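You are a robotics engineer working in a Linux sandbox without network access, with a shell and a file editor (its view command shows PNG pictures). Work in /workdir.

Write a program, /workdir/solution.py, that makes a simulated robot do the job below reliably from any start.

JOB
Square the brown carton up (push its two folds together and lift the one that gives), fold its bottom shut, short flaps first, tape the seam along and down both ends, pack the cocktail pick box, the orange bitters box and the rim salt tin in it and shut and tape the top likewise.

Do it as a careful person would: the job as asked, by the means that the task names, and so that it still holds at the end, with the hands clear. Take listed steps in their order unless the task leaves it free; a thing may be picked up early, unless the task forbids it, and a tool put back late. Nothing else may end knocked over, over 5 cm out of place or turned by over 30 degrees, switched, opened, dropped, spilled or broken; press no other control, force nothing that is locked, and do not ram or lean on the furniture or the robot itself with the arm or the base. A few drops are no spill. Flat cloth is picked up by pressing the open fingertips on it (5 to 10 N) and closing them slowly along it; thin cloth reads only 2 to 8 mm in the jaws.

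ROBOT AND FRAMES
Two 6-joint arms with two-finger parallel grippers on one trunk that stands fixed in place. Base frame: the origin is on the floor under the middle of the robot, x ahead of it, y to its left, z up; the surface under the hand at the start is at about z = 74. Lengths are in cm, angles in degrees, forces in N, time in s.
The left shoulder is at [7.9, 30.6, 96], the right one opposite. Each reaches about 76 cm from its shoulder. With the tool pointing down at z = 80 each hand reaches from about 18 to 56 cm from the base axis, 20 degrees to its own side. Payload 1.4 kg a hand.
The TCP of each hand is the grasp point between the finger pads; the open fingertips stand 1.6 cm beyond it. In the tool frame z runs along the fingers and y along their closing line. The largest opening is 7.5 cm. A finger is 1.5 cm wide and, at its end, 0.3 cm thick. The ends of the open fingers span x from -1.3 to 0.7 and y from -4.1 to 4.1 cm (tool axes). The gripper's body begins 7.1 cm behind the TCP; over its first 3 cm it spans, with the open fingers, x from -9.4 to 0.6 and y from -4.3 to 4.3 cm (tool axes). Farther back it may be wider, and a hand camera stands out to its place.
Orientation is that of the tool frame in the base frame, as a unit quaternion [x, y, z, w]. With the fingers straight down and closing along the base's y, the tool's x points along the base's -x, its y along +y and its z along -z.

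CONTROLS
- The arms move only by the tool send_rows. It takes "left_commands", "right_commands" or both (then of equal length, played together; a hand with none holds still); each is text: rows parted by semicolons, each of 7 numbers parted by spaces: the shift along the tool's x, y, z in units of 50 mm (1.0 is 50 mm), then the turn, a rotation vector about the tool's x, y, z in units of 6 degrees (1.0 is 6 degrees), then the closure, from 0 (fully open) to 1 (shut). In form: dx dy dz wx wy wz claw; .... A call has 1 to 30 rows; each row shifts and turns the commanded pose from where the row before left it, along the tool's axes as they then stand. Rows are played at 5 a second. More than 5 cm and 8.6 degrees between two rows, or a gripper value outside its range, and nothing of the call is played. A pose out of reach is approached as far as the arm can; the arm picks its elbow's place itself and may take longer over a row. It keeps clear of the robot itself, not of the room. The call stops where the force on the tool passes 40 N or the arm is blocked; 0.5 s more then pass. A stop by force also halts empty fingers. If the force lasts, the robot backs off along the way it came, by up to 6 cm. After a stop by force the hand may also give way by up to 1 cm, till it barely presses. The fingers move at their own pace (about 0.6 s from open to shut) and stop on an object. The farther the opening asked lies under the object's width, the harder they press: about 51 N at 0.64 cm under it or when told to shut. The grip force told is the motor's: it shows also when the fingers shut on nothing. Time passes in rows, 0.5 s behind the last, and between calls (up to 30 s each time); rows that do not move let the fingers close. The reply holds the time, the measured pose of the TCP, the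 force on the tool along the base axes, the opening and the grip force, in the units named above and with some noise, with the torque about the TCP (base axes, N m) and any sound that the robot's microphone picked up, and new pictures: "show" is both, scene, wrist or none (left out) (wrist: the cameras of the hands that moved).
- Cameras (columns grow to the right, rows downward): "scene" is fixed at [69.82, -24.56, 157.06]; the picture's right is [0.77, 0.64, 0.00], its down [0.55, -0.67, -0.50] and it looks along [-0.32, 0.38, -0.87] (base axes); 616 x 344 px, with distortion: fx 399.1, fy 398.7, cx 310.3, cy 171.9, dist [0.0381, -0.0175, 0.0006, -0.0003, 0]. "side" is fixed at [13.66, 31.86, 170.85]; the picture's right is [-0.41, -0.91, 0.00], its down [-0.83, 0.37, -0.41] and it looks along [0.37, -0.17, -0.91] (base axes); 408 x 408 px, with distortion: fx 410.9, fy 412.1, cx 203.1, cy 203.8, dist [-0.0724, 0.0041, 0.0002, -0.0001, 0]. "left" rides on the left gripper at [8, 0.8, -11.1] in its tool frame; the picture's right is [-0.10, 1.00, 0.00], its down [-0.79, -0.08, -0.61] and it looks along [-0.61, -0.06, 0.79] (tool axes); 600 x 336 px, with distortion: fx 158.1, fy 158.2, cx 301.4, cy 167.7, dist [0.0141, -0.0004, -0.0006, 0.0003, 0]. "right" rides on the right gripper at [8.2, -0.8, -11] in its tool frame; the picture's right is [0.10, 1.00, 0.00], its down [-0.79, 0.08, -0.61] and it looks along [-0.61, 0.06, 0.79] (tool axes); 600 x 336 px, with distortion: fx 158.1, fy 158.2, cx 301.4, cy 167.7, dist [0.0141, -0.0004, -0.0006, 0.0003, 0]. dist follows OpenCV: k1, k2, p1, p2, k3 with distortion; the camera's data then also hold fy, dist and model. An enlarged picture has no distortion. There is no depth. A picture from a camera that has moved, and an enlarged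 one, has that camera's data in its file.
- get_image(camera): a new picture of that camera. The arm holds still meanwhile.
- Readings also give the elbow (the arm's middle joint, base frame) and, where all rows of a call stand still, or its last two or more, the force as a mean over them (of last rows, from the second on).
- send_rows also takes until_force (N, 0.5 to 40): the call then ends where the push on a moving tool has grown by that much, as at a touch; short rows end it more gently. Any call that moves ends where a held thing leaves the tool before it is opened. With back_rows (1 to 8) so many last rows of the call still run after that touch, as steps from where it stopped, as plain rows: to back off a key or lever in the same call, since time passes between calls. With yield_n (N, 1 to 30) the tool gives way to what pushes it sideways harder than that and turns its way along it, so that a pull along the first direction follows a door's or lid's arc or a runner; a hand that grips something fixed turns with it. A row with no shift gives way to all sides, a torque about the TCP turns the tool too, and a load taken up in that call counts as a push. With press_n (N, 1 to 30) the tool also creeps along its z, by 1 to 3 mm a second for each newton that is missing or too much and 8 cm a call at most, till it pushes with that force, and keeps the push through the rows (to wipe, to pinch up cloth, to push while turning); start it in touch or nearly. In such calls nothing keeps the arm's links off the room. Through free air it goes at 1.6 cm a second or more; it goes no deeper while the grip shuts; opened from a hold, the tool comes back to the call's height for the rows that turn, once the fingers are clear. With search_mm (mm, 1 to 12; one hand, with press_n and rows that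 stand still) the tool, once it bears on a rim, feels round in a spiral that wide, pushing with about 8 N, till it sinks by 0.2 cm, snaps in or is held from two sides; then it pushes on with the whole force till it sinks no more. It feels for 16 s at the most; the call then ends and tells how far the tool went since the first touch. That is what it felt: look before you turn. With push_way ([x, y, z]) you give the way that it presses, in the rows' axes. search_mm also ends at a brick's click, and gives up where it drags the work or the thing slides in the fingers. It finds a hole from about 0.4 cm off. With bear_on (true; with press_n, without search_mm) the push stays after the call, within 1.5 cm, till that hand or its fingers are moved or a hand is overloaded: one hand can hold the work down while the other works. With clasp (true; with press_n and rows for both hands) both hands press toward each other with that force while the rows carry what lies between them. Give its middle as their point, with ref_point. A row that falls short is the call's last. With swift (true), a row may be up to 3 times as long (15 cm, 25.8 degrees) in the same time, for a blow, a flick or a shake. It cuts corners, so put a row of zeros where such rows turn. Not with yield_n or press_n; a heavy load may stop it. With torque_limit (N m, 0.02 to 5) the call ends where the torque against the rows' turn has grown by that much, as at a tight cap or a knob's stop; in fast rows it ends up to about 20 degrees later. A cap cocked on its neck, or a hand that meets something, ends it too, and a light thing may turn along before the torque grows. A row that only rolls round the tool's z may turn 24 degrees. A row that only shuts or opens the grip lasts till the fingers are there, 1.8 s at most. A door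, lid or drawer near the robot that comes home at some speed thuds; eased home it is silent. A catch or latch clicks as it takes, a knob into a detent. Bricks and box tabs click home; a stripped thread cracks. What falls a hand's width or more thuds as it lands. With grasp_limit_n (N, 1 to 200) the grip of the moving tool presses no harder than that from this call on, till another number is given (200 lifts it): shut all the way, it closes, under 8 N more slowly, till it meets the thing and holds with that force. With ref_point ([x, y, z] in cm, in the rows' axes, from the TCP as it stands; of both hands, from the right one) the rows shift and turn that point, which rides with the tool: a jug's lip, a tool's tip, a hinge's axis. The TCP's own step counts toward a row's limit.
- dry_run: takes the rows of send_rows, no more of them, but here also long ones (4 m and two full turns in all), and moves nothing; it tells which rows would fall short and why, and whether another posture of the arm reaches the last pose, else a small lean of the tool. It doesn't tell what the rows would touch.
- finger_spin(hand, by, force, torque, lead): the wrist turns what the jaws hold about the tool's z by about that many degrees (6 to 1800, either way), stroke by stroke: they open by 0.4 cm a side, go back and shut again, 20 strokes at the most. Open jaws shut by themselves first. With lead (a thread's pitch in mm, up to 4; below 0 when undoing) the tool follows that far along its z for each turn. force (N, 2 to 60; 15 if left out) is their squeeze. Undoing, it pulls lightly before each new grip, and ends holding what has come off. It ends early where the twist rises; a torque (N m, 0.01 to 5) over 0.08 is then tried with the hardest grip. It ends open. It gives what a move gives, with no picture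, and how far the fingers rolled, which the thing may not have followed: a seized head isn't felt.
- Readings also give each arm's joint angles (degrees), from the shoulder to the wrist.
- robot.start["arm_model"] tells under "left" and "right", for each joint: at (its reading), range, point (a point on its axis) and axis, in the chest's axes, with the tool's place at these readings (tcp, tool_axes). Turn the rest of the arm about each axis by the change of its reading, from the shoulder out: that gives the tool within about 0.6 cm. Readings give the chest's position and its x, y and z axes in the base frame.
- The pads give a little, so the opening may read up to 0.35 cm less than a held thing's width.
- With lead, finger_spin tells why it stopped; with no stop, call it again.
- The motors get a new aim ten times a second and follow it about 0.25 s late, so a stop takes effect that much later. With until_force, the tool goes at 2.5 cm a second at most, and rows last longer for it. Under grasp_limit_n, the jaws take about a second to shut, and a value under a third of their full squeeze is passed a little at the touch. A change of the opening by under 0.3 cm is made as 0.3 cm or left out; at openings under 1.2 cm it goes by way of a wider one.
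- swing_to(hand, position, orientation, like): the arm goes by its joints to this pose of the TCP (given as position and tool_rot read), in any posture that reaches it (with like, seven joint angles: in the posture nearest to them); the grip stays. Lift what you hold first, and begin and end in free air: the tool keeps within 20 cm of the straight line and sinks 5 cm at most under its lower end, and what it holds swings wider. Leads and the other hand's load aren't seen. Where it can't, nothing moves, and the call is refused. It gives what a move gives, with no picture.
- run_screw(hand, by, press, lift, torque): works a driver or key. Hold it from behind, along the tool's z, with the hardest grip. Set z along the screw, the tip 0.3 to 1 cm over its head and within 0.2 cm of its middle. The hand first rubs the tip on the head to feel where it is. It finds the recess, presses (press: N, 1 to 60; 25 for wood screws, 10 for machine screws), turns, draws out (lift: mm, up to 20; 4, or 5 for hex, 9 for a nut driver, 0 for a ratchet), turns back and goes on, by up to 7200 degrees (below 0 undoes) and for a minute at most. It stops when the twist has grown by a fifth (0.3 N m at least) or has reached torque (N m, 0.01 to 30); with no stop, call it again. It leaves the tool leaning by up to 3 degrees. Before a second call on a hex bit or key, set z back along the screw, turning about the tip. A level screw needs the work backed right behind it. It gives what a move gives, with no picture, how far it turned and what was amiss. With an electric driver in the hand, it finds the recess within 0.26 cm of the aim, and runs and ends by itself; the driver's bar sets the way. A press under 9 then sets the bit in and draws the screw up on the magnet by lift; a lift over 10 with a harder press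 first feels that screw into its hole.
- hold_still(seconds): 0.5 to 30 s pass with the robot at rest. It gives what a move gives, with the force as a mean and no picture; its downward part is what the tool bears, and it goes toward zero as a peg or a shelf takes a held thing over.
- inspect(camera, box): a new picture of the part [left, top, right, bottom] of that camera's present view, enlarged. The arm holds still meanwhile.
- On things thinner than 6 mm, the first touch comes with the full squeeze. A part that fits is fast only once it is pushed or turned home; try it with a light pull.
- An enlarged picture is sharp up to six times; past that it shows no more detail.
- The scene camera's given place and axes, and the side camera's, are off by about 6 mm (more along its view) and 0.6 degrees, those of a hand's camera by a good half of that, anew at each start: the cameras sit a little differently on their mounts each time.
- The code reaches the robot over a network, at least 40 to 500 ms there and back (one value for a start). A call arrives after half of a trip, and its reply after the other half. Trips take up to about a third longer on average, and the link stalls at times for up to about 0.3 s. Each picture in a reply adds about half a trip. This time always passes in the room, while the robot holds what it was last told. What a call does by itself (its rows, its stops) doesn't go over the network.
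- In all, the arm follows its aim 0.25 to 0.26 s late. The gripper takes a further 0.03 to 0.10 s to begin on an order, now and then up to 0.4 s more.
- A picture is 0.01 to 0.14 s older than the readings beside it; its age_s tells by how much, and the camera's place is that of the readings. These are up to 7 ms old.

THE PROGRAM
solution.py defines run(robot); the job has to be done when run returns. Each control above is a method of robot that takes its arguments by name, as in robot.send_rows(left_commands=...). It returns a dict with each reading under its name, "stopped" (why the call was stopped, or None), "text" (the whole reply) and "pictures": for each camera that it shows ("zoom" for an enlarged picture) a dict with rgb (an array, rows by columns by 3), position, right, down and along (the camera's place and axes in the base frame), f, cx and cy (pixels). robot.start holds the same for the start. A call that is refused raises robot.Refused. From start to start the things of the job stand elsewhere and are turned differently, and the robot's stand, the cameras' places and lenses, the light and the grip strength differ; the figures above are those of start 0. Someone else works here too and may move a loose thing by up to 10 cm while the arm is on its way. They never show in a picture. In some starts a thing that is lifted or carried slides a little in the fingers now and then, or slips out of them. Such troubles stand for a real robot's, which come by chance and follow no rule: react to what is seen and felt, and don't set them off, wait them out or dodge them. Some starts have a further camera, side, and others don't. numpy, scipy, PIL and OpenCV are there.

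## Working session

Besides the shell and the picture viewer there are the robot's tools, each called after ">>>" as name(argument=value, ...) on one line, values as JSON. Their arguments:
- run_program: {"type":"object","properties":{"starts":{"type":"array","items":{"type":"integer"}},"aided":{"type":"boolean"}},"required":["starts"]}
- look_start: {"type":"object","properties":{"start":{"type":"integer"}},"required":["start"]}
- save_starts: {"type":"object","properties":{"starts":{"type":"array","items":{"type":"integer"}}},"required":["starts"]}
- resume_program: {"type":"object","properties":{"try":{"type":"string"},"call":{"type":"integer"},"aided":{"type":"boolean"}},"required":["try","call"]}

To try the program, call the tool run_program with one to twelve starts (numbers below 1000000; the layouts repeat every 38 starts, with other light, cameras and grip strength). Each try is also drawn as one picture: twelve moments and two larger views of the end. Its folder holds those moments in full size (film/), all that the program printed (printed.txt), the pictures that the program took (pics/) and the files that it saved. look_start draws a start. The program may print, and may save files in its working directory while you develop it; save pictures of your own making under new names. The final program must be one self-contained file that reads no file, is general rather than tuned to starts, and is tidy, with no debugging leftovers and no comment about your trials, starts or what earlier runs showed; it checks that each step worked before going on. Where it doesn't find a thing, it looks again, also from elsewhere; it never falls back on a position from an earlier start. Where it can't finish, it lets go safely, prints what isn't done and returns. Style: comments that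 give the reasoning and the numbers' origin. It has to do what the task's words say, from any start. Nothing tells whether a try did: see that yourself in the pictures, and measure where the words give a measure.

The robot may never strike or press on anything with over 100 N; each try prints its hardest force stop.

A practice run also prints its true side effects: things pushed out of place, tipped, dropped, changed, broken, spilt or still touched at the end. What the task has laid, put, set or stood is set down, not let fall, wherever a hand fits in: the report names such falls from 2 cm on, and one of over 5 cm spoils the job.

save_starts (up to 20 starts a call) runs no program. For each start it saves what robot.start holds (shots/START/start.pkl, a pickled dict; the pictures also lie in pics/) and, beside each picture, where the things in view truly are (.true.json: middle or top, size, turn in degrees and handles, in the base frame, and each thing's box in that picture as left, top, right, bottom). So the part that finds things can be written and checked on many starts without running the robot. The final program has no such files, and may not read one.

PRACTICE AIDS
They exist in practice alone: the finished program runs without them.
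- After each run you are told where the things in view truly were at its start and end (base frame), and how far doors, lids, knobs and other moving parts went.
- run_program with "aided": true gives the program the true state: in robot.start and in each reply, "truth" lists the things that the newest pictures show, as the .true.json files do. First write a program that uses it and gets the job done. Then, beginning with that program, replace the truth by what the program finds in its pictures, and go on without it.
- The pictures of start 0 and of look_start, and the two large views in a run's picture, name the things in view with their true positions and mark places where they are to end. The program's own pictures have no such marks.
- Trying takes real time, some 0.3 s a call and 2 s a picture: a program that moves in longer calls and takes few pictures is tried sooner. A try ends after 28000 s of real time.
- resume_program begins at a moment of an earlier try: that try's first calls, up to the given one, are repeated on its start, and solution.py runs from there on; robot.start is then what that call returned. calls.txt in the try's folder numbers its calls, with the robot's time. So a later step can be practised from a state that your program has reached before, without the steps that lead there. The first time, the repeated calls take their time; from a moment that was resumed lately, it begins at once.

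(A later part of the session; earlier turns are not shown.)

```bash
cd /workdir; cat src/m_tape.py src/g_bench.py
```

```text
# ---------------------------------------------------------------- taping
# The seam's frame lies on the shut flaps, with x the way that the gun travels.

SEAM = shift(0, 0, HINGE[0] + THICK / 2) @ rz(90)
END, LEG = 10.5 + THICK, 5.5  # the end walls' outer faces, and how far the tape goes down them
# Only with the hand's camera toward its nose can the wrist hang the gun nose down.
# Held square, the gun tapes in the most places; the hand reaches farther if it leans.
GUN_GRASPS = shift(-4.6, HANDLE_Y, 0) @ ry(vec(0, 15, -15)) @ rz(180) @ DOWN
PRESSING = 4  # the number of steps in which the long flaps are pressed shut
EDGE, CUTTING = 3, 4  # at the far end: the step that rounds the edge, and the number of those that finish and cut the tape


def gun_stroke(steps, scene, held, liking):
    """Each step is the roller's (x, z), how far the nose points forward, and the roller's (x, z) force."""
    tools = [SEAM @ shift(x, 0, z) @ ry(-lean) @ aligned_to(-EZ, EY) @ pose(-ROLLER) @ inv(held) for x, z, lean, *_ in steps]
    return Stroke(table_of(tools), len(steps) * [scene], forces=[SEAM[:3, :3] @ (ahead, 0, up) for *_, ahead, up in steps],
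                  touch=at(held, ROLLER), cargo=cargo_of(TAPE_GUN, held), liking=liking)


def taping(bench, held):
    """The strokes of the hand that holds the carton and of the gun: at the near end, along the top, at the far end.

    The tape sticks only under a few newtons, more than the carton's friction on the table takes.
    So the other hand presses on the flaps ahead of the gun at first, and beside it at last.
    """
    upper, lower, r = bench.folds["upper"], bench.folds["lower"], ROLLER_RADIUS
    shut = carton_model(90, SHUT, lower)
    near, far = vec(8, 16, 25), vec(-56, -64, -72)  # so that the gun's frame and its blade clear the end walls
    # At an edge, the roller is let round it before the push changes direction, or it would catch there.
    steps = PRESSING * [(-END - r - 3, -LEG, near, 0, 0)] + [
        (-END - r - .5, -LEG, near, 0, 0), (-END - r, -LEG, near, 4, 0), (-END - r, -3.7, near, 4, 0), (-END - r, -.5, near, 4, 0),
        (-END - r, r, near, 4, 0), (-END + 1.3, r + .2, near, 0, 0), (-END + 1.7, r, near, 0, -7), (-5.5, r, near, 0, -8)]
    y, yaw, pitch, flip = choices((0, 2, 4), (-30, -15, 0, 15, 30), range(-60, 61, 15), (90, 270))
    holding = [(7.2, 7, 0), (7.2, 3.2, 2), (6, 1.7, 10)] + (len(steps) - 3) * [(5, .3, 15)]
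    ahead = Stroke(table_of([tips_at(0, y, SEAM[2, 3] + z, rz(yaw) @ rx(pitch) @ rz(flip) @ DOWN) for _, z, _ in holding]),
                   [carton_model(90, np.maximum(upper, fold), lower) for fold in (0, 54, 70)] + (len(steps) - 3) * [shut],
                   [width for width, *_ in holding], [-force * EZ for *_, force in holding], touching=4, liking=-np.abs(yaw) / 150 - y / 15)
    near_end = ahead, gun_stroke(steps, shut, held, -np.abs(near - 16) / 100)

    steps = [(-5, r, 12, 0, -8), (-1, r, -10, 0, -9), (3.5, r, -35, 0, -8), (8, r, far, 0, -6)]
    top = gun_stroke(steps, shut, held, -np.abs(far + 64) / 100)

    steps = 2 * [(8, r, far, 0, -6)] + [
        (END - .6, r, far, 0, -6), (END + r + .2, -1.5, far, 0, 0), (END + r, -1.8, far, -4, -1), (END + r, -2.8, far, -4, -1),
        (END + r, -LEG, far, -4, 0), (END + r, -LEG, -45, -4, 0), (END + r + .9, -LEG, -26, -3, 0), (END + r + 3.5, -LEG, -26, 0, 0)]
    turn = any_way((8, 22, 38, 52, 66))
    way, x, y = choices(range(len(turn)), (-5.2, 0, 5.2), (-5.5, -2, 2, 6))
    heights = [3] + (len(steps) - 1) * [.3]
    beside = Stroke(table_of([tips_at(x, y, SEAM[2, 3] + z, turn[way.astype(int)]) for z in heights]), len(steps) * [shut],
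                    forces=[-14 * (z < 1) * EZ for z in heights], liking=-np.abs(x) / 40 - np.abs(y - 1) / 30)
    return near_end, top, (beside, gun_stroke(steps, shut, held, -np.abs(far + 64) / 100))


def gun_taking(bench, grasp, t):
    return best_plan(bench, RIGHT, grasping(TAPE_GUN, grasp[None]), t, [TAPE_GUN])


def seam_planner(held, bench):
    """The planner for taping from whichever end is handier. Its plans are those for the near end."""
    (near_end, top, far_end), things = taping(bench, held), (CARTON, TAPE_GUN)

    def plan(frame):
        merit = 1
        for stroke in (far_end[1], near_end[1], top):
            if (merit := min(merit, best_plan(bench, RIGHT, stroke, frame, things)[0])) < 0:
                return -1, ()
        near, plans = both_plans(bench, near_end, frame, things)
        merit = min(merit, near, both_plans(bench, far_end, frame, things, None)[0] if plans else -1)
        return (merit, plans) if merit > 0 else (-1, ())
    return lambda frame: max(plan(frame), plan(frame @ rz(180)), key=first)


def rolled(bench, plans, part):
    """Play these steps, and tell whether the tape was heard running off the roll without parting."""
    bench.rig.heard = ""
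    bench.play(plans, part, speed=4)
    return "rip" in bench.rig.heard and "snap" not in bench.rig.heard


def round_edge(bench, plans):
    """The tape's pull may hold the roller back on the far edge. It is urged on until it drops round it."""
    gun = plans[-1]
    for urge in range(6):
        gun.extra_force = urge * gun.frames[0, :3, :3] @ SEAM[:3, 0]
        bench.play(plans, STEPS[EDGE - (not urge):EDGE + 1], speed=4)
        note('edge', urge, bench.lag(gun, EDGE))
        if bench.lag(gun, EDGE)[2] > -.8:
            break
    gun.extra_force = np.zeros(3)


def lay_strip(bench):
    """One pass of the gun. Tells whether the tape has run in one piece from the near end wall to the far one."""
    held = bench.held[RIGHT][1]
    holder, gun = plans = begin(bench, seam_planner(held, bench), "tape it")
    (_, top, far_end), frame = taping(bench, held), gun.frames[0]
    along, last = best_plan(bench, RIGHT, top, frame)[1], both_plans(bench, far_end, frame, most=None)[1]
    if not along or not last:
        return False
    bench.play(plans, STEPS[:PRESSING], speed=4)
    bench.play(plans, STEPS[PRESSING:PRESSING + 3], speed=3)  # the tape parts and starts anew where it leaves the bottom's strip
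    ran = [rolled(bench, plans, STEPS[PRESSING + 3:PRESSING + 4]), rolled(bench, plans, STEPS[PRESSING + 4:])]
    if not all(ran) or norm(bench.lag(gun, -1)) > 3:
        note(ran, bench.lag(gun, -1))
        bench.play([gun], STEPS[::-1])
        bench.play([holder], STEPS[:1])
        return False
    set_carton(bench, upper=SHUT)
    bench.play([holder], STEPS[:1])
    bench.stand_by(LEFT, along[0])
    ran.append(rolled(bench, along, STEPS[:]))
    holder, gun = last
    bench.grip({LEFT: 0})
    bench.play([gun], STEPS[:1])
    try:
        bench.go(LEFT, bench.postures(holder)[0])
    except Trouble:  # the tape has to be cut, held or not
        last = [gun]
    bench.play(last, STEPS[:2], speed=4)
    round_edge(bench, last)
    bench.play(last, STEPS[EDGE + 1:-CUTTING], speed=4)
    ran.append("snap" not in bench.rig.heard)
    note(ran, bench.lag(gun, -CUTTING - 1), ctruth())
    with bench.attempt(last):
        bench.play(last, STEPS[-CUTTING:], speed=4)
        if holder in last:
            bench.play([holder], STEPS[:1])
        bench.stand_by(LEFT, gun)
    return all(ran)


def shows_tape(bench, views, face, along):
    """Tell whether a band along the x of this face of the carton is of a clearly stronger colour than the card beside it.

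    If the views do not show the face, a hand's camera is brought round to it. What none can see is given the benefit of the doubt.
    """
    face, (x, y) = bench.poses[CARTON] @ face, np.meshgrid(along, (-1.2, 1.2, -5, 5))
    points, middle, side = at(face, np.stack([x, y, 0 * x], -1)), at(face, np.mean(along) * EX), face[:3, 2]

    def more_views():
        for slant, hand in itertools.product((55, 74), HANDS):
            for posture in lookouts(bench, hand, middle, 2, side, slant):
                with contextlib.suppress(Trouble):
                    bench.go(hand, posture)
                    view = bench.rig.view(hand)
                    bench.stand_by(hand)
                    yield [view]

    for some in itertools.chain([views], more_views()):
        if some := [view for view in some if unit(place(view.eye) - middle) @ side > cos(75)]:
            strength = np.ma.array([norm(view.read(view.chroma, view.project(points))) for view in some],
                                   mask=[~view.shows(points, bench.solids(CARTON)) for view in some])
            ratios = strength[:, :2] / np.ma.median(strength[:, 2:], (1, 2), keepdims=True)
            if ratios.count() > len(along):
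                note('tape ratio', float(np.ma.median(ratios)), *[view.camera for view in some])
                return np.ma.median(ratios) > 1.2
    note('tape unseen')
    return True


def is_taped(bench):
    views = look(bench, alternatives=[dict(upper=(54, 90, 54, 90))])
    halves = [(rz(turn) @ SEAM, np.arange(1, 10., 2)) for turn in (0, 180)]
    legs = [(face @ shift(END, 0, 0) @ ry(90), np.linspace(2.5, 3.7, 5)) for face, _ in halves]
    return all(shows_tape(bench, views, *band) for band in halves + legs)


def lay_out(bench):
    """Bring the carton and the gun to places that suit one way of holding the gun. Returns the planner for taking it so."""
    for grasp in GUN_GRASPS:
        taking = functools.partial(gun_taking, bench, grasp)
        if position(bench, functools.partial(seam_planner, inv(grasp)))(bench.poses[CARTON])[1]:
            within_reach(bench, TAPE_GUN, taking)
            if taking(bench.poses[TAPE_GUN])[1]:
                return taking
    raise Trouble("there is no room for taping")


def tape_seam(bench):
    for _ in range(3):
        stand_up(bench)
        rest, = reach_for(bench, TAPE_GUN, lay_out(bench))
        take(bench, TAPE_GUN, rest)
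        laid = lay_strip(bench)
        set_down(bench, rest)
        bench.draw_back()
        if is_taped(bench) and laid:
            set_carton(bench, upper=SHUT)
            return
    raise Trouble("the tape does not stick")


def put_gun_back(bench):
    home, t = bench.homes[TAPE_GUN], bench.poses[TAPE_GUN]
    if norm(place(t) - place(home)) > 2 or abs(wrap(heading(t) - heading(home))) > 12:
        transfer(bench, TAPE_GUN, home)


# ---------------------------------------------------------------- the workbench

# Drawn back over their shoulders, the arms hide little of the table.
PARKED = vec(-8, -25, 112, 62, 0, 0)
# The room that a ball likes to have: little at a fingertip, whose place is known best.
ROOM = np.concatenate([np.full((PART_OF < 4).sum(), 2.), np.clip(.3 + .1 * norm(HAND[:, :3] - TIP), 0, 1.5)])
GUARDED = RADII + .7 * (PART_OF < 5)  # the robot stops its links well short of the other arm's
STEPS = np.s_
ENOUGH = .2  # the least share of the room and the leeway it likes with which a move is made
FAIR = .45  # with this share, no better place for the work is looked for


def aligned_to(x, z):
    """The turn that takes a tool's x and z to these directions."""
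    return pose(r=np.column_stack([x, np.cross(z, x), z]))


DOWN = aligned_to(-EX, -EZ)


def any_way(tilts):
    """Turns of the tool, with its axis so far from straight down."""
    toward, tilt, roll = choices(range(0, 360, 30), tilts, range(0, 360, 30))
    return rz(toward) @ ry(tilt) @ rz(roll) @ DOWN


def table_of(steps):
    """A list over steps of poses over options, as one table [option, step]."""
    return np.stack(np.broadcast_arrays(*steps), -3).reshape(-1, len(steps), 4, 4)


class Stroke:
    """The ways in which a hand might do its part of a step, in the frame of the thing it works on.

    tools[option, step] are the hand's poses, and for each step there is the thing's model, the
    jaws' opening and the force that the point touch exerts. So many balls of each finger as
    touching says may meet the thing and the table. liking ranks options that all have room.
    grasps numbers the options by how the hand holds the thing, and lines by the line in which it
    pushes, which two hands must share. With slack, the hand may come that much nearer.
    """

    def __init__(self, tools, scenes, widths=0., forces=(0, 0, 0), touch=TIP, touching=2, liking=0., cargo=NOTHING,
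                 grasps=0, lines=0, slack=0.):
        options, steps = tools.shape[:2]
        self.widths, self.forces = np.zeros(steps) + widths, np.zeros((steps, 3)) + forces
        self.scenes, self.touch, self.cargo, self.slack = scenes, touch, cargo, slack
        self.shy = np.ones(len(RADII) + len(cargo), bool)
        self.shy[len(RADII):] = False
        for finger in (6, 7):
            self.shy[np.flatnonzero(PART_OF == finger)[:touching]] = False
        mine = np.flatnonzero(PART_OF >= 4)
        merit = np.ones(options)
        for step in np.random.default_rng(0).permutation(steps):
            left = merit > ENOUGH
            room = gaps(at(tools[left, step], hand_balls(self.widths[step])), scenes[step]) - HAND[:, 3] + slack
            through = room.min(1) < -.8  # more than the balls stand out from the real finger
            merit[left] = np.minimum(merit[left], (room / ROOM[mine])[:, self.shy[mine]].min(1)) * ~through
        keep = merit > ENOUGH
        self.tools, self.merit, self.liking = tools[keep], merit[keep], (np.zeros(options) + liking)[keep]
        self.grasps, self.lines = (np.zeros(options, int) + grasps)[keep], (np.zeros(options) + lines)[keep]


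class Plan:
    """One option of a stroke, for one arm, with the thing in the given frame (or frames, step by step)."""

    def __init__(self, hand, stroke, option, frames, merit, liking, balls):
        self.hand, self.stroke, self.tools, self.merit = hand, stroke, stroke.tools[option], merit
        self.frames, self.grasp, self.line = np.broadcast_to(frames, self.tools.shape), stroke.grasps[option], stroke.lines[option]
        self.liking, self.balls, self.radii = liking, balls, np.append(GUARDED, stroke.cargo[:, 3])
        self.extra_force = np.zeros(3)

    def forces(self):
        return (self.frames[:, :3, :3] @ self.stroke.forces[..., None])[..., 0] + self.extra_force


def liked(result):
    merit, plans = result
    return merit + sum(plan.liking for plan in plans)


def best_pair(plans, others):
    """The best two plans, for different hands, that can be played together, and their merit."""
    if len(plans) > len(others):
        merit, pair = best_pair(others, plans)
        return merit, pair[::-1]
    best = -1, -1, ()
    if plans:
        balls = np.array([other.balls for other in others], np.float32)
        merits, likings, lines = np.array([(other.merit, other.liking, other.line) for other in others]).T
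        for plan in plans:
            hopeful = np.flatnonzero((np.minimum(plan.merit, merits) + plan.liking + likings > best[0] + .02) & (lines == plan.line))
            if len(hopeful):
                apart = gap_between(plan.balls, plan.radii, balls[hopeful], others[0].radii).min(1)
                merit = np.minimum(np.minimum(plan.merit, merits[hopeful]), (apart - 1) / 2.5)
                score = np.where(merit > ENOUGH, merit + plan.liking + likings[hopeful], -1)
                if score.max() > best[0]:
                    best = score.max(), merit[score.argmax()], (plan, others[hopeful[score.argmax()]])
    return best[1:]


class Bench:
    """What stands where, and how the hands move among it."""

    def __init__(self, rig):
        self.rig, self.random = rig, np.random.default_rng(0)
        self.poses, self.models, self.walls, self.off_table = {}, dict(MODELS), [], []
        self.cargo, self.held, self.packed = {hand: NOTHING for hand in HANDS}, {}, {}
        self.folds, self.side, self.homes = dict(opening=2, upper=OPEN, lower=OPEN), 1, {}
        self.snags = []  # how a hand was turned to its work when that failed; such turns are liked less

    def solids(self, *left_out):
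        return [part for name, t in self.poses.items() if name not in left_out for part in moved(t, self.models[name])]

    def body(self, hand):
        return Body(self.rig.arms[hand], self.rig.opening(hand), self.cargo[hand])

    def plans(self, hand, stroke, frames, things=(CARTON,), most=120):
        """The stroke's options that the arm can follow, best first. The things are those it works with."""
        arm = self.rig.arms[hand]
        frames = np.broadcast_to(frames, stroke.tools.shape[1:])
        some = np.unique(np.linspace(0, len(frames) - 1, 6).round().astype(int))
        options = np.arange(len(stroke.tools))
        liking = stroke.liking - sum(.15 * (norm(stroke.tools[:, 0, :3, :3] - snag).max(1) < .3) for snag in self.snags)
        for step in some[[0, -1]]:
            options = options[arm.leeway(arm.joints(frames[step] @ stroke.tools[options, step])) > 8 * ENOUGH]
        q = arm.joints(frames @ stroke.tools[options])
        merit = np.minimum(stroke.merit[options], arm.leeway(q).min(1) / 8)
        merit[(np.abs(np.diff(q, axis=1)) > 40).any((1, 2))] = 0
        picks = np.argsort(-merit - liking[options] - .3 * (options * .618 % 1))  # mixed, so as not to be all alike
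        picks = picks[merit[picks] > ENOUGH][:most]
        if not len(picks):
            return []
        q, options = q[picks], options[picks]
        body = Body(arm, stroke.widths[some], stroke.cargo)
        balls = body.balls(q[:, some])
        room = gaps(balls, self.solids(*things) + self.walls + CEILING)
        room[..., stroke.shy] = np.minimum(room, balls[..., 2] - TABLE)[..., stroke.shy]
        for i in {0, len(some) // 2, len(some) - 1}:
            thing, links = moved(frames[some[i]], stroke.scenes[some[i]]), body.part < 4
            slack = 3 * stroke.slack  # the links' balls are coarser than the hand's
            room[:, i, links] = np.minimum(room[:, i, links], gaps(balls[:, i, links], thing) + slack)
        room = (room - body.radii) / np.append(ROOM, np.ones(len(stroke.cargo)))
        merit = np.minimum.reduce([merit[picks], room[..., body.part > 0].min((1, 2)), own_gap(body, balls).min(1) / 2.5])
        if stroke.forces.any():  # the robot judges the postures that it is told, not those that it takes
            led = q + arm.torques(q, [(6, stroke.touch, (frames[:, :3, :3] @ stroke.forces[..., None])[..., 0])]) * (SOFTNESS + arm.flex)
            told = own_gap(Body(arm), Body(arm).balls(led[:, norm(stroke.forces).argmax()]))
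            merit = np.minimum.reduce([merit, (arm.leeway(led).min(1) + 3) / 8, told / 2])
        return [Plan(hand, stroke, options[i], frames, merit[i], liking[options[i]], balls[i])
                for i in np.argsort(-merit - liking[options]) if merit[i] > ENOUGH]

    def room(self, hand):
        """The function that tells how much room the arm has in a posture."""
        body, other = self.body(hand), self.body(OTHER[hand])
        there, solids = other.balls(self.rig.aim[OTHER[hand]]), self.solids() + self.walls + TABLE_TOP + CEILING

        def room(q):
            balls = body.balls(q)
            return np.minimum.reduce([(gaps(balls, solids) - body.radii)[..., body.part > 0].min(-1), own_gap(body, balls) + 1,
                                      gap_between(balls, body.radii, there, other.radii)])
        return room

    def go(self, hand, goal, speed=22.):
        if np.abs(goal - self.rig.aim[hand]).max() < .05:
            return
        for wanted in (3, 2, 1.5):
            if path := route(self.rig.aim[hand], goal, self.room(hand), wanted, self.random):
                break
        else:
            raise Trouble(f"the {hand} arm finds no free way")
        self.rig.move({hand: np.repeat(path[1:], 2, 0)}, speed)  # a row's pause at each bend
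        self.rig.mend_command(hand)

    def grip(self, widths, **options):
        widths = {hand: width for hand, width in widths.items() if abs(width - self.rig.width[hand]) > .01}
        if widths:
            self.rig.move({hand: [self.rig.aim[hand]] for hand in widths}, widths=widths, rest=4, **options)

    def postures(self, plan):
        return self.rig.arms[plan.hand].joints(plan.frames @ plan.tools)

    def lag(self, plan, step):
        """The way from the hand's working point to where the plan has it at that step."""
        return at(plan.frames[step] @ plan.tools[step], plan.stroke.touch) - at(self.rig.tool(plan.hand), plan.stroke.touch)

    def stand_by(self, hand, plan=None):
        """Draw the arm back, out of the plan's way, with its camera toward the carton as far as may be."""
        toward = angle(*(place(self.poses[CARTON]) - MOUNT[hand])[1::-1])
        lean, turn = choices((0, 25, 45), np.arange(0, 130, 10) * (1 if hand == LEFT else -1))
        q = PARKED + np.outer(toward - PARKED[0] + turn, (1, 0, 0, 0, 0, 0)) + np.outer(lean, (0, 1, -.5, 0, 0, 0))
        q = q[self.rig.arms[hand].leeway(q) > 5]
        body, room = self.body(hand), self.room(hand)(q)
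        if plan:
            room = np.minimum(room, gap_between(body.balls(q)[:, None], body.radii, plan.balls, plan.radii).min(1) / 2)
        self.go(hand, q[np.minimum(room, 3.5).argmax()])

    def draw_back(self):
        for hand in 2 * HANDS:  # either may be in the other's way
            with contextlib.suppress(Trouble):
                self.stand_by(hand)

    def back_out(self, hands):
        """Withdraw the hands along their fingers; together, or one would shove what is between them."""
        paths = {}
        for hand in hands:
            arm, body = self.rig.arms[hand], self.body(hand)
            q = arm.joints(self.rig.tool(hand) @ shift(0, 0, -np.arange(9.)))
            free = np.cumprod((arm.leeway(q[1:]) > 0) & (own_gap(body, body.balls(q[1:])) > 0))
            paths[hand] = q[np.cumsum(free)]
        with contextlib.suppress(Blocked):
            self.grip({hand: 5 for hand in hands if hand not in self.held and .2 < self.rig.width[hand] < 5})
            self.rig.move(paths, 5)

    @contextlib.contextmanager
    def attempt(self, plans):
        """For moves whose outcome is looked at afterward: if one is cut short, the hands draw back."""
        try:
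            yield
        except Blocked as reason:
            note('BLOCKED', reason, ctruth())
            self.snags += [plan.tools[0, :3, :3] for plan in plans]
            self.back_out([plan.hand for plan in plans])
            self.draw_back()

    def clear_way(self, plan):
        other = self.body(OTHER[plan.hand])
        if gap_between(plan.balls, plan.radii, other.balls(self.rig.aim[other.arm.hand]), other.radii).min() < 5:
            self.stand_by(other.arm.hand, plan)

    def ready(self, *plans):
        """Bring the hands to the beginnings of their plans, and an idle hand out of the way."""
        self.grip({plan.hand: plan.stroke.widths[0] for plan in plans if plan.stroke.widths[0] < self.rig.width[plan.hand]})
        self.clear_way(plans[0])
        for plan in plans:
            self.go(plan.hand, self.postures(plan)[0])
        self.grip({plan.hand: plan.stroke.widths[0] for plan in plans})

    def play(self, plans, part=STEPS[1:], speed=5., **options):
        """Play that part of the plans' steps."""
        self.rig.move({plan.hand: self.postures(plan)[part] for plan in plans}, speed,
                      {plan.hand: [(plan.stroke.touch, plan.forces()[part])] for plan in plans},
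                      {plan.hand: plan.stroke.widths[part] for plan in plans}, **options)

    def follow(self, plans, part):
        """Play the steps one by one against an unknown resistance. The wrists give 1 cm to about 2.5 N."""
        plans = [copy.copy(plan) for plan in plans]
        for step in np.arange(len(plans[0].tools))[part]:
            self.play(plans, [step], rest=0)
            note('follow', step, *[vec(norm(self.lag(plan, step)), norm(plan.extra_force)) for plan in plans], ctruth())
            for plan in plans:
                plan.extra_force = plan.extra_force + 2 * self.lag(plan, step)
                if norm(plan.extra_force) > 14:
                    raise Blocked(f"the {plan.hand} hand is held back")
```

```bash
cd /workdir; cat src/l_handle.py src/n_pack.py src/z_job.py
```

```text
# ---------------------------------------------------------------- taking up and setting down

GUN_WEIGHT, GUN_MIDDLE = 3.6, vec(2.5, -.5, 0)
LIFT = 5.
MISSES = [shift(1.5 * cos(way), 1.5 * sin(way), 0) for way in (0, 120, 240)]  # a thing lands a little off its aim


def nearer_hand(t):
    return min(HANDS, key=lambda hand: norm(MOUNT[hand] - place(t)))


def locate(bench, name, hand=None):
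    """Find a loose thing anew; if it does not show from here, look for it with that hand's camera."""
    views = pictures(bench)
    for _ in range(3):
        t, model, others = bench.poses[name], bench.models[name], bench.solids(name)
        x, share, count = fit(lambda x: moved(slid(t, x), model), (2, 2, 10), views, others)
        results = [(share * (count > 15), slid(t, x))]
        if first(results[0]) < .5:
            results += [find(model, views, vec(*place(t)[:2], TABLE + base + RESTS[name]), 16, TURNS[name], others)[::-1]
                        for base in (BOARD, 0)]
        share, t = max(results, key=first)
        note('locate', name, share, len(results), terr(name, t))
        if share > .35:
            bench.poses[name] = t
            return
        views += tour(bench, hand or nearer_hand(t), place(bench.poses[name]), 3)
    raise Trouble(f"the {name} is lost from sight")


def grasping(name, tools, liking=0., grasps=None):
    """Come down on a thing with open jaws. Played backward, it is letting go."""
    above = shift(0, 0, LIFT) @ tools
    return Stroke(table_of([above, shift(0, 0, LIFT / 2) @ tools, tools]), 3 * [MODELS[name]], min(WIDTHS[name] + 2.6, WIDE),
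                  touching=10, liking=liking, grasps=np.arange(len(tools)) if grasps is None else grasps)


@functools.cache
def grasp_tools(name):
    """The ways to hold a thing, as the tool's poses in its frame, and how they are liked.

    Leaning sideways, the hand reaches farther. Its hold is then good enough only to fetch the thing.
    """
    along, heights = {TAPE_GUN: ((-6.5, -8, -10), [-1.6]), PICKS: (np.arange(-3, 3.1, .75), [-.3]),
                      BITTERS: (range(-3, 4), (-.4, .7)), SALT: ([-.2], (-.4, .6))}[name]
    gun = name == TAPE_GUN
    square = choices(along, heights, (0, 180) if gun else [0], (-50, -40, -30, -20, -10, *range(0, 33, 4)), [0])
    leaning = choices([0], [0], [0], range(-45, 31, 15), (-30, -18, 18, 30))
    x, z, yaw, pitch, lean = np.hstack([square, leaning]) if name == BITTERS else square
    return (tips_at(x, HANDLE_Y * gun, z, rz(yaw) @ rx(lean) @ ry(pitch) @ DOWN),
            -np.abs(pitch) / 300 - np.abs(x) / 40 - (z - z.min()) / 12 - np.abs(lean) / 100)


@functools.cache
def any_grasp(name):
    tools, liking = grasp_tools(name)
    grasps, alike = choices(range(len(tools)), range(0, 360, PERIODS[name]))
    grasps = grasps.astype(int)
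    return grasping(name, rz(alike) @ tools[grasps], liking[grasps], grasps)


def matching(takes, leaves):
    """The merit of the best plans for taking and for leaving a thing that hold it alike, and those plans."""
    best = {plan.grasp: plan for plan in leaves[::-1]}
    pairs = [(plan, best[plan.grasp]) for plan in takes if plan.grasp in best]
    return max([(min(a.merit, b.merit), (a, b)) for a, b in pairs], key=liked, default=(-1, ()))


def reach_for(bench, name, planner):
    """Bring a hand over the thing, and see that it has stayed put meanwhile. Returns the planner's plans."""
    for _ in range(4):
        t = bench.poses[name]
        merit, plans = planner(t)
        if not plans:
            raise Trouble(f"the hands cannot get at the {name}")
        note('take', name, merit, plans[0].hand)
        bench.ready(plans[0])
        locate(bench, name, plans[0].hand)
        change = bench.poses[name] @ inv(t)
        if norm(at(change @ t, BALLS[name][:, :3]) - at(t, BALLS[name][:, :3])).max() < 1.2:
            plans[0].frames = change @ plans[0].frames
            bench.ready(plans[0])
            return plans
    raise Trouble(f"the {name} does not stay put")


def take(bench, name, plan):
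    rig, hand, t = bench.rig, plan.hand, bench.poses[name]
    bench.play([plan])
    bench.grip({hand: 0}, grasp_limit_n=200 if name == TAPE_GUN else 15)  # the goods' boxes are thin
    held = inv(plan.frames[-1] @ plan.tools[-1]) @ t
    bench.held[hand] = name, held, plan
    if not holds(bench, hand):
        del bench.held[hand]
        bench.grip({hand: WIDE})
        bench.play([plan], STEPS[::-1])
        raise Trouble(f"the fingers have missed the {name}")
    bench.homes.setdefault(name, bench.poses.pop(name))
    bench.cargo[hand] = cargo_of(name, held)
    rig.borne[hand] = [(at(held, GUN_MIDDLE), GUN_WEIGHT * EZ) if name == TAPE_GUN else (place(held), EZ)]
    rig.move({hand: bench.postures(plan)[::-1]}, 5)


def cargo_of(name, held):
    return np.column_stack([at(held, BALLS[name][:, :3]), BALLS[name][:, 3]])


def holds(bench, hand):
    """Tell whether the jaws are as wide as the thing. The pads give a little; jaws that lean on it stay wider."""
    name, held, _ = bench.held[hand]
    return -.6 < bench.rig.opening(hand) - WIDTHS[name] < .4 + 2.5 * abs(held[1, 2])


def let_go(bench, hand, width):
    del bench.held[hand]
    bench.cargo[hand], bench.rig.borne[hand] = NOTHING, []
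    bench.rig.move({hand: [bench.rig.aim[hand]]}, 4)
    bench.grip({hand: width})


def set_down(bench, plan):
    hand, name = plan.hand, bench.held[plan.hand][0]
    bench.clear_way(plan)
    bench.go(hand, bench.postures(plan)[0], 15)
    bench.rig.move({hand: bench.postures(plan)}, 4)
    let_go(bench, hand, plan.stroke.widths[-1])
    bench.poses[name] = plan.frames[-1]
    bench.play([plan], STEPS[::-1], 8)


def empty_hands(bench):
    """Put what is still held back where it was taken from, and find what has fallen."""
    for hand, (name, held, plan) in list(bench.held.items()):
        if holds(bench, hand):
            set_down(bench, plan)
        else:
            t = bench.rig.tool(hand) @ held
            let_go(bench, hand, WIDE)
            bench.poses[name] = shift(t[0, 3], t[1, 3], TABLE + RESTS[name]) @ rz(heading(t))
            bench.draw_back()
            locate(bench, name)


def fetching(bench, name, hand, start):
    """The planner for taking the thing from the start to some goal."""
    def plans(t):
        return bench.plans(hand, any_grasp(name), t, [name], 200)

    takes = plans(start)
    return lambda goal: matching(takes, takes and plans(goal))


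def transfer(bench, name, goal):
    plans = reach_for(bench, name, lambda t: max([fetching(bench, name, hand, t)(goal) for hand in HANDS], key=liked))
    take(bench, name, plans[0])
    set_down(bench, plans[1])
    locate(bench, name)


def resting_places(bench, name):
    """Poses in which the thing lies free, wholly on a board or wholly on the table; roomy and near ones first."""
    t, balls = bench.poses[name], BALLS[name]
    x, y, turn, base = choices(range(-30, 31, 2), range(-30, 31, 2), np.arange(0, PERIODS[name], 20) - PERIODS[name] // 40 * 20, (0, BOARD))
    poses = shift(t[0, 3] + x, t[1, 3] + y, TABLE + base + RESTS[name]) @ rz(heading(t) + turn)
    points, foot = at(poses, balls[:, :3]), balls[:, 3] > RESTS[name] - .1
    off_boards = gaps(points[:, foot] * (1, 1, 0) + TABLE * EZ, bench.solids(*set(bench.poses) - {GUN_BOARD, GIFT_BOARD}))
    room = np.minimum.reduce([
        np.where(base > 0, 9 * (off_boards.max(1) < .1), (off_boards - balls[foot, 3]).min(1) + 1),
        gaps(points[:, foot], bench.off_table).min(1) - .5,
        (gaps(points, bench.solids(name, GUN_BOARD, GIFT_BOARD) + bench.walls + TRUNK) - balls[:, 3]).min(1)])
    order = np.argsort(np.hypot(x, y) + np.abs(turn) / 15 + 100 * (room < 3))
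    return poses[order[room[order] > 1.2]]


def leaving_free(name, bench):
    """The planner that tells how well a place of the carton lets the hands get at the thing."""
    def plan(frame):
        trial = copy.copy(bench)
        trial.poses = bench.poses | {CARTON: frame}
        return max([best_plan(trial, hand, any_grasp(name), bench.poses[name], [name]) for hand in HANDS], key=first)
    return plan


def within_reach(bench, name, planner):
    """If the planner cannot well take the thing where it lies, lay it where it can."""
    for _ in range(3):
        t, frame = bench.poses[name], bench.poses[CARTON]
        if (merit := planner(t)[0]) > .3:
            return
        if not leaving_free(name, bench)(frame)[1]:
            position(bench, functools.partial(leaving_free, name))
            raise Trouble(f"the {name} lies too close to the carton")  # the step has to be planned anew
        fetchers = [fetching(bench, name, hand, t) for hand in HANDS]
        judges = [lambda goal, miss=miss: planner(goal @ miss)[0] for miss in MISSES]
        goal, better = best_of(resting_places(bench, name), judges + [lambda goal: max(fetch(goal)[0] for fetch in fetchers)], .7)
        note('fetch', name, merit, better, goal is not None and (place(goal) - place(t), heading(goal) - heading(t)))
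        if goal is None or better < merit + .1:
            return
        transfer(bench, name, goal)


# ---------------------------------------------------------------- packing
# The whole hand goes into the carton. It fits only lengthwise, and leaning toward the middle line.
# The two tall goods keep out of the sweep of the short flap at -y, so that this can be creased deep.

FLOOR = -HINGE[1] + THICK / 2
RIM = HINGE[0] + FLAP
BERTHS = {PICKS: (-3.2, -3.5), BITTERS: (2.1, 2), SALT: (-3.4, 6.1)}  # or mirrored across the middle line


def berth(name, side):
    x, y = BERTHS[name]
    return shift(side * x, y, FLOOR + RESTS[name]) @ rz(90)


def packing(bench, name, side):
    """Lower the thing on the middle line, then swing it out to its berth.

    Above the rim the hand may be tilted, since the arm cannot hold it upright so high. The thing
    is let go a little above the floor, which keeps the hand's camera off the rim.
    """
    tools, goal = grasp_tools(name)[0], berth(name, side)
    ways, yaws = ([180], (11, 17, 23)) if name == SALT else ((0, 180), [0])
    grasps, way, yaw, lean, drop, entry = choices(np.flatnonzero((tools[:, 0, 2] < 0) & (tools[:, 1, 2] == 0)), ways, yaws, vec(-6, 0, 6) + {PICKS: 21, BITTERS: 8, SALT: 11}[name], (1, 1.5), range(0, 360, 60))
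    grasps, steps, outward = grasps.astype(int), [], np.sign(goal[0, 3])
    for lift in np.linspace(RIM - FLOOR + 2.5, 0, 12):
        out, high = np.interp(lift, (2.5, 9), (1, 0)), np.interp(lift, (11, 19), (0, 1))
        steps.append(shift(goal[0, 3] * out, goal[1, 3] * (1 - high / 2), goal[2, 3] + lift + drop)
                     @ rz(entry) @ rx(18 * high) @ rz(-entry) @ ry(-outward * out * lean)
                     @ rz(90 + way - outward * out * yaw) @ tools[grasps])
    scene = bench.models[CARTON] + [part for other in GOODS[:GOODS.index(name)] for part in moved(berth(other, side), MODELS[other])]
    return Stroke(table_of(steps), len(steps) * [scene], WIDTHS[name] + .8, touching=0, liking=-drop / 4, grasps=grasps, slack=.3)


def packing_planner(bench):
    """The planner for the goods that are still out. In place of plans, it tells how the berths are best laid out."""
    layouts = [(0, bench.side)] if bench.packed else list(itertools.product((0, 180), (1, -1)))
    names = [name for name in GOODS if name not in bench.packed]
    strokes = {side: [packing(bench, name, side) for name in names] for _, side in layouts[:2]}
    near = nearer_hand(bench.poses[names[0]])
    weights = {near: 1, OTHER[near]: .6}  # the other hand may need the goods passed over

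    def plan(frame):
        def judge(index, layout):
            hand, (turn, side) = layout
            return weights[hand] * best_plan(bench, hand, strokes[side][index], frame @ rz(turn))[0]

        layout, merit = best_of(itertools.product(HANDS, layouts), [functools.partial(judge, i) for i in range(len(names))])
        return (merit, layout[1]) if layout else (-1, layouts[0])
    return plan


def lower_in(bench, name):
    turn, bench.side = position(bench, packing_planner)(bench.poses[CARTON])[1]
    turn_frame(bench, turn)
    stroke = packing(bench, name, bench.side)
    packs = {hand: bench.plans(hand, stroke, bench.poses[CARTON], most=999) for hand in HANDS}

    def planner(t):
        return max([matching(bench.plans(hand, any_grasp(name), t, [name], 999), packs[hand]) for hand in HANDS], key=liked)

    within_reach(bench, name, planner)
    taking, plan = reach_for(bench, name, planner)
    take(bench, name, taking)
    bench.clear_way(plan)
    bench.go(plan.hand, bench.postures(plan)[0], 15)
    look(bench)
    plan.frames = np.broadcast_to(bench.poses[CARTON], plan.tools.shape)
    bench.rig.move({plan.hand: bench.postures(plan)}, 6)
    if not holds(bench, plan.hand):
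        raise Trouble(f"the {name} has slipped")
    let_go(bench, plan.hand, plan.stroke.widths[-1])
    bench.poses[name] = t = bench.poses[CARTON] @ berth(name, bench.side)
    bench.play([plan], STEPS[::-1], 7)
    _, share, count = fit(lambda x: moved(slid(t, x), MODELS[name]), (2, 2, 10), look(bench), bench.solids(name))
    note('packed', name, share, count, terr(name, t))
    if count > 30 and share < .2:  # mostly, the walls hide much of it
        locate(bench, name)


def put_in(bench, name):
    def inside():
        return (np.abs(place(inv(bench.poses[CARTON]) @ bench.poses[name])) < (7.5, 10.5, 9)).all()

    if not inside():
        lower_in(bench, name)
    if not inside():
        raise Trouble(f"the {name} is not in the carton")
    bench.packed[name] = bench.poses.pop(name)


# ---------------------------------------------------------------- the job

JOB = [("find the things", survey),
       ("square the carton up", square_up),
       ("fold its bottom shut", fold_shut),
       ("tape the bottom", tape_seam),
       ("turn it over", turn_over),
       *[(f"pack the {name}", functools.partial(put_in, name=name)) for name in GOODS],
       ("fold its top shut", fold_shut),
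       ("tape the top", tape_seam),
       ("put the tape gun back", put_gun_back)]


def persist(bench, step):
    """Do a step, taking stock after each mishap. Returns the last mishap if it cannot be done."""
    mishap = None
    for _ in range(4):
        try:
            if mishap and step is not survey:
                empty_hands(bench)
                bench.draw_back()
                look(bench)
            step(bench)
            return None
        except (Trouble, bench.rig.robot.Refused) as reason:
            note('MISHAP', repr(reason), where())
            mishap = reason
    return mishap


def run(robot):
    bench = Bench(Rig(robot))
    for done, (_, step) in enumerate(JOB):
        if mishap := persist(bench, step):
            with contextlib.suppress(Trouble, robot.Refused):
                empty_hands(bench)
            print(f"Stopped: {mishap}. Not done: " + "; ".join(what for what, _ in JOB[done:]))
            break
    if CARTON in bench.poses:
        bench.draw_back()
```

```bash
cd /workdir/dev; cat t61.py | head -40; python3 t61.py 080 | head -60; cat full.py | head -80
```

```text
"""per fold: largest lag and extra force of either hand, and the true flap angles at the hold"""
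import sys,re,glob
out=[];N=0
for run in sys.argv[1:]:
  for d in sorted(glob.glob('/workdir/runs/'+run+'*')):
    L=open(d+'/log.txt').read().split('\n');cur=None;st=''
    for l in L:
        if '== s' in l: st=l.split()[2]
        if 'fold it' in l: cur=[0,0,0,l.split()[3]]
        m=re.search(r'follow (\d+) \[\s*([\d.]+)\s+([\d.]+)\s*\] \[\s*([\d.]+)\s+([\d.]+)\s*\]',l)
        if m and cur: v=list(map(float,m.groups()));cur[:3]=max(cur[0],v[1],v[3]),max(cur[1],v[2],v[4]),int(v[0])
        elif cur and cur[2] and (re.match(r'\d+ \|C',l) or 'BLOCKED' in l):
            N+=1
            if cur[0]>1.7 or cur[1]>8: out.append((cur[0],f"{d.split('start')[1]} {st} {l.split()[0]} {cur} {'BL' if 'BLOCK' in l else ''} {l.split(' b ')[-1] if 'y None t None W -' not in l else ''}"))
            cur=None
print(N)
for _,s in sorted(out): print(s)
93
43 s8 589 [1.2, 8.5, 10, '0.54']  90 90 90 90 t 90 90 90 90
45 s2 156 [1.2, 10.5, 10, '0.25'] BL 66 1 -13 0 t 1 0 2 0
39 s8 619 [1.5, 8.4, 10, '1.00']  90 90 - 90 t 90 90 90 90
46 s8 582 [1.5, 9.1, 10, '1.00']  - 90 - 90 t 90 90 85 90
49 s8 540 [1.5, 8.5, 10, '1.00']  - 90 90 90 t 90 90 87 90
52 s8 622 [1.9, 8.5, 10, '0.63']  90 90 90 90 t 90 90 90 90
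43 s2 244 [2.4, 6.4, 10, '0.86']  92 93 90 53 t 0 0 3 0
def main(bench): job(bench)
```

```bash
cd /workdir/dev; python3 t61.py 07 081 082 083 | tail -50; ls /workdir/runs | tail -16
```

```text
314
55 s2 338 [0.8, 8.9, 15, '0.70']  0 152 -1 1 t 0 -1 1 1
26 s8 588 [1.2, 9.0, 10, '0.70']  90 - - - t 90 90 90 90
240640 s2 126 [1.3, 8.8, 9, '1.00'] BL 
54 s8 615 [1.3, 9.2, 10, '1.00']  90 - 90 - t 90 90 90 89
55 s8 707 [1.4, 8.9, 10, '1.00']  90 90 90 - t 109 92 90 0
645779 s8 625 [1.4, 8.7, 10, '1.00']  
510723 s2 295 [1.8, 5.3, 10, '1.00']  
308167 s2 375 [1.9, 3.5, 10, '1.00']  
30 s2 204 [2.0, 5.3, 10, '1.00']  91 91 53 90 t 0 0 0 5
713311 s8 593 [2.0, 7.8, 10, '0.91']  
173109 s2 192 [2.1, 4.1, 10, '0.97']  
30 s2 221 [2.1, 6.6, 8, '1.00'] BL 4 -1 -1 1 t -1 0 0 0
375702 s8 661 [2.1, 6.4, 10, '1.00']  
29 s8 1012 [2.2, 11.6, 5, '1.00'] BL 90 90 90 90 t 91 90 31 0
30 s8 586 [2.3, 12.2, 5, '1.00'] BL 90 90 90 90 t 90 89 1 28
308167 s2 411 [2.3, 12.2, 9, '0.85'] BL 
713311 s2 222 [2.3, 11.5, 9, '0.77'] BL 
30 s8 513 [2.4, 12.5, 5, '1.00'] BL 90 90 90 90 t 90 88 1 27
41 s2 305 [2.4, 12.7, 9, '1.00'] BL 91 92 19 52 t 0 - 1 14
70 s2 295 [2.4, 10.0, 8, '0.86'] BL 93 92 22 53 t 0 0 0 14
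26 s8 535 [2.5, 12.9, 5, '1.00'] BL 90 90 90 90 t 90 88 59 0
645779 s2 258 [2.5, 10.8, 8, '0.86'] BL 
29 s8 934 [2.6, 5.2, 3, '0.88'] BL 90 90 90 90 t 73 90 8 0
713311 s2 246 [2.6, 7.9, 10, '0.86']  
29 s8 1085 [2.7, 9.2, 4, '0.98'] BL 90 90 90 90 t 81 90 17 0
29 s8 1067 [2.8, 6.8, 14, '0.36']  90 90 90 90 t 77 145 12 0
29 s8 551 [2.8, 5.7, 3, '0.88'] BL 90 90 90 90 t 70 88 1 0
29 s8 699 [2.8, 5.6, 3, '0.88'] BL 90 90 90 90 t 72 90 6 0
69 s2 224 [2.8, 11.1, 9, '0.86'] BL 93 93 25 52 t 0 0 0 14
29 s8 626 [2.9, 11.0, 4, '0.88'] BL 90 90 90 90 t 83 88 16 0
29 s8 775 [2.9, 5.9, 3, '0.88'] BL 90 90 90 90 t 72 90 6 0
30 s8 682 [2.9, 10.1, 4, '1.00'] BL 90 - 90 90 t 76 89 13 0
29 s8 852 [3.0, 6.1, 3, '0.88'] BL 90 90 90 90 t 73 90 5 0
75 s2 225 [3.2, 6.4, 10, '1.00']  92 91 34 51 t 0 - 4 2
29 s8 1040 [3.8, 10.5, 11, '1.00']  90 90 90 90 t 118 90 12 0
443231 s2 226 [3.9, 11.0, 10, '0.53']  
30 s2 401 [4.0, 10.8, 10, '1.00']  92 91 58 36 t -1 1 0 0
308167 s2 260 [4.2, 5.0, 10, '1.00']  
578262 s2 222 [4.3, 8.9, 10, '1.00']  
080_start51
080_start52
081_start45
082_start105592
082_start173109
082_start240640
082_start308167
082_start375702
082_start38050
082_start443231
082_start510723
082_start578262
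082_start645779
082_start713311
082_start780826
083_start443231
```

```bash
cd /workdir/runs; for p in "41 305" "70 295" "69 224" "75 225"; do set -- $p; f=$(ls -d 07*_start$1 | tail -1); echo "== $f"; awk -v c=$2 '$1+0>=c-11 && $1+0<=c' $f/log.txt | sed -e 's/|C.* b / b /' | cut -c1-110; done; cat /workdir/dev/V | head -20
```

```text
== 079_start41
296 look [7.9] [ 0. -0.] 87.93 [] err [ 0.4 -0.2  0.1] 0.6  b 91 92 0 52 t 0 - 2 0
298 follow 2 [0.3 0. ] [0.5 0. ]  b 91 92 4 52 t 0 - 2 0
299 follow 3 [0.2 0.6] [0.2 0.9]  b 91 92 11 52 t 0 - 1 2
300 follow 4 [0.4 0.8] [0.4 1.2]  b 91 92 13 52 t 0 - 1 0
301 follow 5 [1.  0.5] [1.  0.6]  b 91 92 10 52 t 0 - 1 0
302 follow 6 [1.3 2.1] [1.4 1.9]  b 91 92 11 52 t 0 - 1 1
303 follow 7 [1.8 4.7] [1.7 4.7]  b 91 92 14 52 t 0 - 1 8
304 follow 8 [2.2 8.4] [1.9 8.1]  b 91 92 18 52 t 0 - 1 14
305 follow 9 [ 2.4 12.7] [ 2.  11.9]  b 91 92 19 52 t 0 - 1 14
305 BLOCKED the left hand is held back  b 91 92 19 52 t 0 - 1 14
== 079_start70
287 look [7.6] [-0.1 -0.1] 87.15 [] err [-0.1  0.   0.1] 0.2  b 93 92 -1 53 t 0 0 1 2
289 follow 2 [0.4 0. ] [0.5 0. ]  b 93 92 4 53 t 0 0 1 1
290 follow 3 [0.1 0.8] [0.1 1. ]  b 93 92 11 53 t 0 0 0 2
291 follow 4 [0.2 1. ] [0.6 1.1]  b 93 92 12 53 t 0 0 0 0
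292 follow 5 [0.6 0.7] [1.2 0.4]  b 93 92 13 53 t 0 0 0 0
293 follow 6 [1.1 0.6] [1.6 2.6]  b 93 92 14 53 t 0 0 0 3
294 follow 7 [1.2 2.8] [2.1 5.7]  b 93 92 19 53 t 0 0 0 11
295 follow 8 [1.4 5.2] [ 2.4 10. ]  b 93 92 22 53 t 0 0 0 14
295 BLOCKED the right hand is held back  b 93 92 22 53 t 0 0 0 14
== 079_start69
215 look [7.6] [-0. -0.] 91.19 [] err [-0.1  0.1  0.1] 0.2  b 93 93 0 52 t 0 0 1 1
217 follow 2 [0.3 0. ] [0.6 0. ]  b 93 93 3 52 t 0 0 1 1
218 follow 3 [0.2 0.5] [0.2 1.1]  b 93 93 10 52 t 0 0 0 2
219 follow 4 [0.3 0.9] [0.4 1.4]  b 93 93 7 52 t 0 0 0 -1
220 follow 5 [0.8 1.1] [0.8 0.8]  b 93 93 4 52 t 0 0 0 0
221 follow 6 [1.1 2.4] [1.4 1. ]  b 93 93 7 52 t 0 0 0 4
222 follow 7 [1.6 4.5] [1.7 3.8]  b 93 93 11 52 t 0 0 0 8
223 follow 8 [1.7 7.4] [2.  7.1]  b 93 93 13 52 t 0 0 0 12
224 follow 9 [ 1.7 10.7] [ 2.8 11.1]  b 93 93 25 52 t 0 0 0 14
224 BLOCKED the right hand is held back  b 93 93 25 52 t 0 0 0 14
== 079_start75
214 look [7.4] [0.1 0. ] 87.32 [] err [-0.1 -0.4  0.1] 0.5  b 93 92 0 53 t 0 - 1 1
216 follow 2 [0.4 0. ] [0.3 0. ]  b 93 92 6 53 t 0 - 1 1
217 follow 3 [0.3 0.8] [0.1 0.6]  b 93 92 13 53 t 0 - 1 2
218 follow 4 [0.9 0.4] [0.4 0.6]  b 93 92 14 53 t 0 - 1 1
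219 follow 5 [1.5 1.6] [0.7 0.6]  b 93 92 18 53 t 0 - 1 2
220 follow 6 [1.  4.5] [0.8 1.8]  b 93 92 43 53 t 0 - 1 2
221 follow 7 [3.2 6.4] [1.  3.4]  b 92 91 29 53 t 0 - 1 0
222 follow 8 [0.6 1.3] [1.  1.6]  b 92 91 29 53 t 0 - 1 0
223 follow 9 [0.2 2. ] [0.4 1.4]  b 92 91 34 52 t 0 - 6 1
224 follow 10 [0.6 1.9] [0.4 1.3]  b 92 91 34 51 t 0 - 5 2
225  b 92 91 34 51 t 0 - 4 2
#!/usr/bin/env python3
"""V run from to [half]: crops round the carton of the views taken in those calls"""
import sys;sys.path.insert(0,'/workdir/dev')
from lib import *
V=load(sys.argv[1]+'/views.pkl');R=[tuple(map(int,a.split('-'))) for a in sys.argv[2].split(',')];V=[v for v in V if any(r[0]<=v.call<=r[-1] for r in R)];ims=[];P=place(load(sys.argv[1]+'/'+min(glob.glob('/workdir/runs/'+sys.argv[1]+'/cp_*'),key=lambda f:(int(f[:-4].split('_')[-1])-R[0][0])%9999).split('/')[-1]).poses[CARTON])
for v in V:
    v.rgb=cv2.imdecode(v.rgb,1).astype(np.float32);W=[t['centre'] for k,t in v.truth.items() if 'wall' in k or k=='brown carton']
    if W: P=np.mean(W,0)
    fixed=v.camera in('scene','side')
    if not fixed and len(sys.argv)<5: continue
    im=crop(v,P,float(sys.argv[3]),400) if fixed else cv2.resize(np.uint8(v.rgb[:,132:468]),(400,400));cv2.putText(im,'%d %s'%(v.call,v.camera),(3,15),0,.5,(255,255,0),1);ims.append(im)
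save('p.png',grid(ims,min(len(ims),4)))
```

```bash
cd /workdir; ls runs/082_start645779 | grep cp_ | tr '\n' ' '; cat dev/B; ls dev/*.py | tr '\n' ' '; cat dev/devtail.py 2>/dev/null | head -120
```

```text
cp_at100_100.pkl cp_at114_114.pkl cp_at129_129.pkl cp_at158_158.pkl cp_at203_203.pkl cp_at228_228.pkl cp_at266_266.pkl cp_at288_288.pkl cp_at389_389.pkl cp_at420_420.pkl cp_at435_435.pkl cp_at478_478.pkl cp_at502_502.pkl cp_at528_528.pkl cp_at552_552.pkl cp_at583_583.pkl cp_at607_607.pkl cp_at630_630.pkl cp_s0_0.pkl cp_s10_697.pkl cp_s1_65.pkl cp_s2_100.pkl cp_s3_288.pkl cp_s4_389.pkl cp_s5_435.pkl cp_s6_478.pkl cp_s7_502.pkl cp_s8_528.pkl cp_s9_630.pkl #!/usr/bin/env python3
"""B exp.py [run checkpoint]: src + hook + exp -> solution.py"""
import sys,glob,base64
s=''.join(open(f).read() for f in sorted(glob.glob('/workdir/src/*.py')))+open('/workdir/dev/hook.py').read()
state,call=None,0
if len(sys.argv)>2:
    f=sorted(glob.glob(f'/workdir/runs/{sys.argv[2]}*/cp_{sys.argv[3]}_*.pkl'))[-1];state=base64.b64encode(open(f,'rb').read());call=int(f[:-4].split('_')[-1]);print(f)
s+=f'STATE={state!r}\nCALL={call}\nFROM={(sys.argv[3] if state else None)!r}\n'+open('/workdir/dev/'+sys.argv[1]).read()
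compile(s,'s','exec');open('/workdir/solution.py','w').write(s)
dev/a.py dev/b.py dev/build.py dev/cal0.py dev/cal1.py dev/cal2.py dev/cal3.py dev/cal4.py dev/chk.py dev/col.py dev/common.py dev/e1.py dev/e10.py dev/e11.py dev/e12.py dev/e13.py dev/e14.py dev/e15.py dev/e16.py dev/e2.py dev/e3.py dev/e4.py dev/e5.py dev/e6.py dev/e7.py dev/e8.py dev/e9.py dev/e_.py dev/e_tmp.py dev/ed.py dev/full.py dev/hook.py dev/keep.py dev/kin.py dev/lay.py dev/lib.py dev/one_tape.py dev/ov.py dev/pics.py dev/rob.py dev/s1.py dev/s2.py dev/t0.py dev/t1.py dev/t10.py dev/t11.py dev/t12.py dev/t13.py dev/t14.py dev/t15.py dev/t16.py dev/t17.py dev/t18.py dev/t19.py dev/t2.py dev/t20.py dev/t21.py dev/t22.py dev/t23.py dev/t3.py dev/t30.py dev/t31.py dev/t32.py dev/t33.py dev/t34.py dev/t35.py dev/t36.py dev/t37.py dev/t38.py dev/t39.py dev/t4.py dev/t40.py dev/t41.py dev/t42.py dev/t43.py dev/t44.py dev/t45.py dev/t46.py dev/t47.py dev/t5.py dev/t50.py dev/t51.py dev/t52.py dev/t53.py dev/t54.py dev/t55.py dev/t56.py dev/t57.py dev/t58.py dev/t59.py dev/t6.py dev/t60.py dev/t61.py dev/t7.py dev/t8.py dev/t9.py dev/w1.py dev/w10.py dev/w11.py dev/w12.py dev/w13.py dev/w14.py dev/w2.py dev/w3.py dev/w4.py dev/w5.py dev/w6.py dev/w7.py dev/w8.py dev/w9.py dev/x1.py dev/y1.py dev/y2.py dev/z1.py dev/z2.py dev/z3.py 
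```

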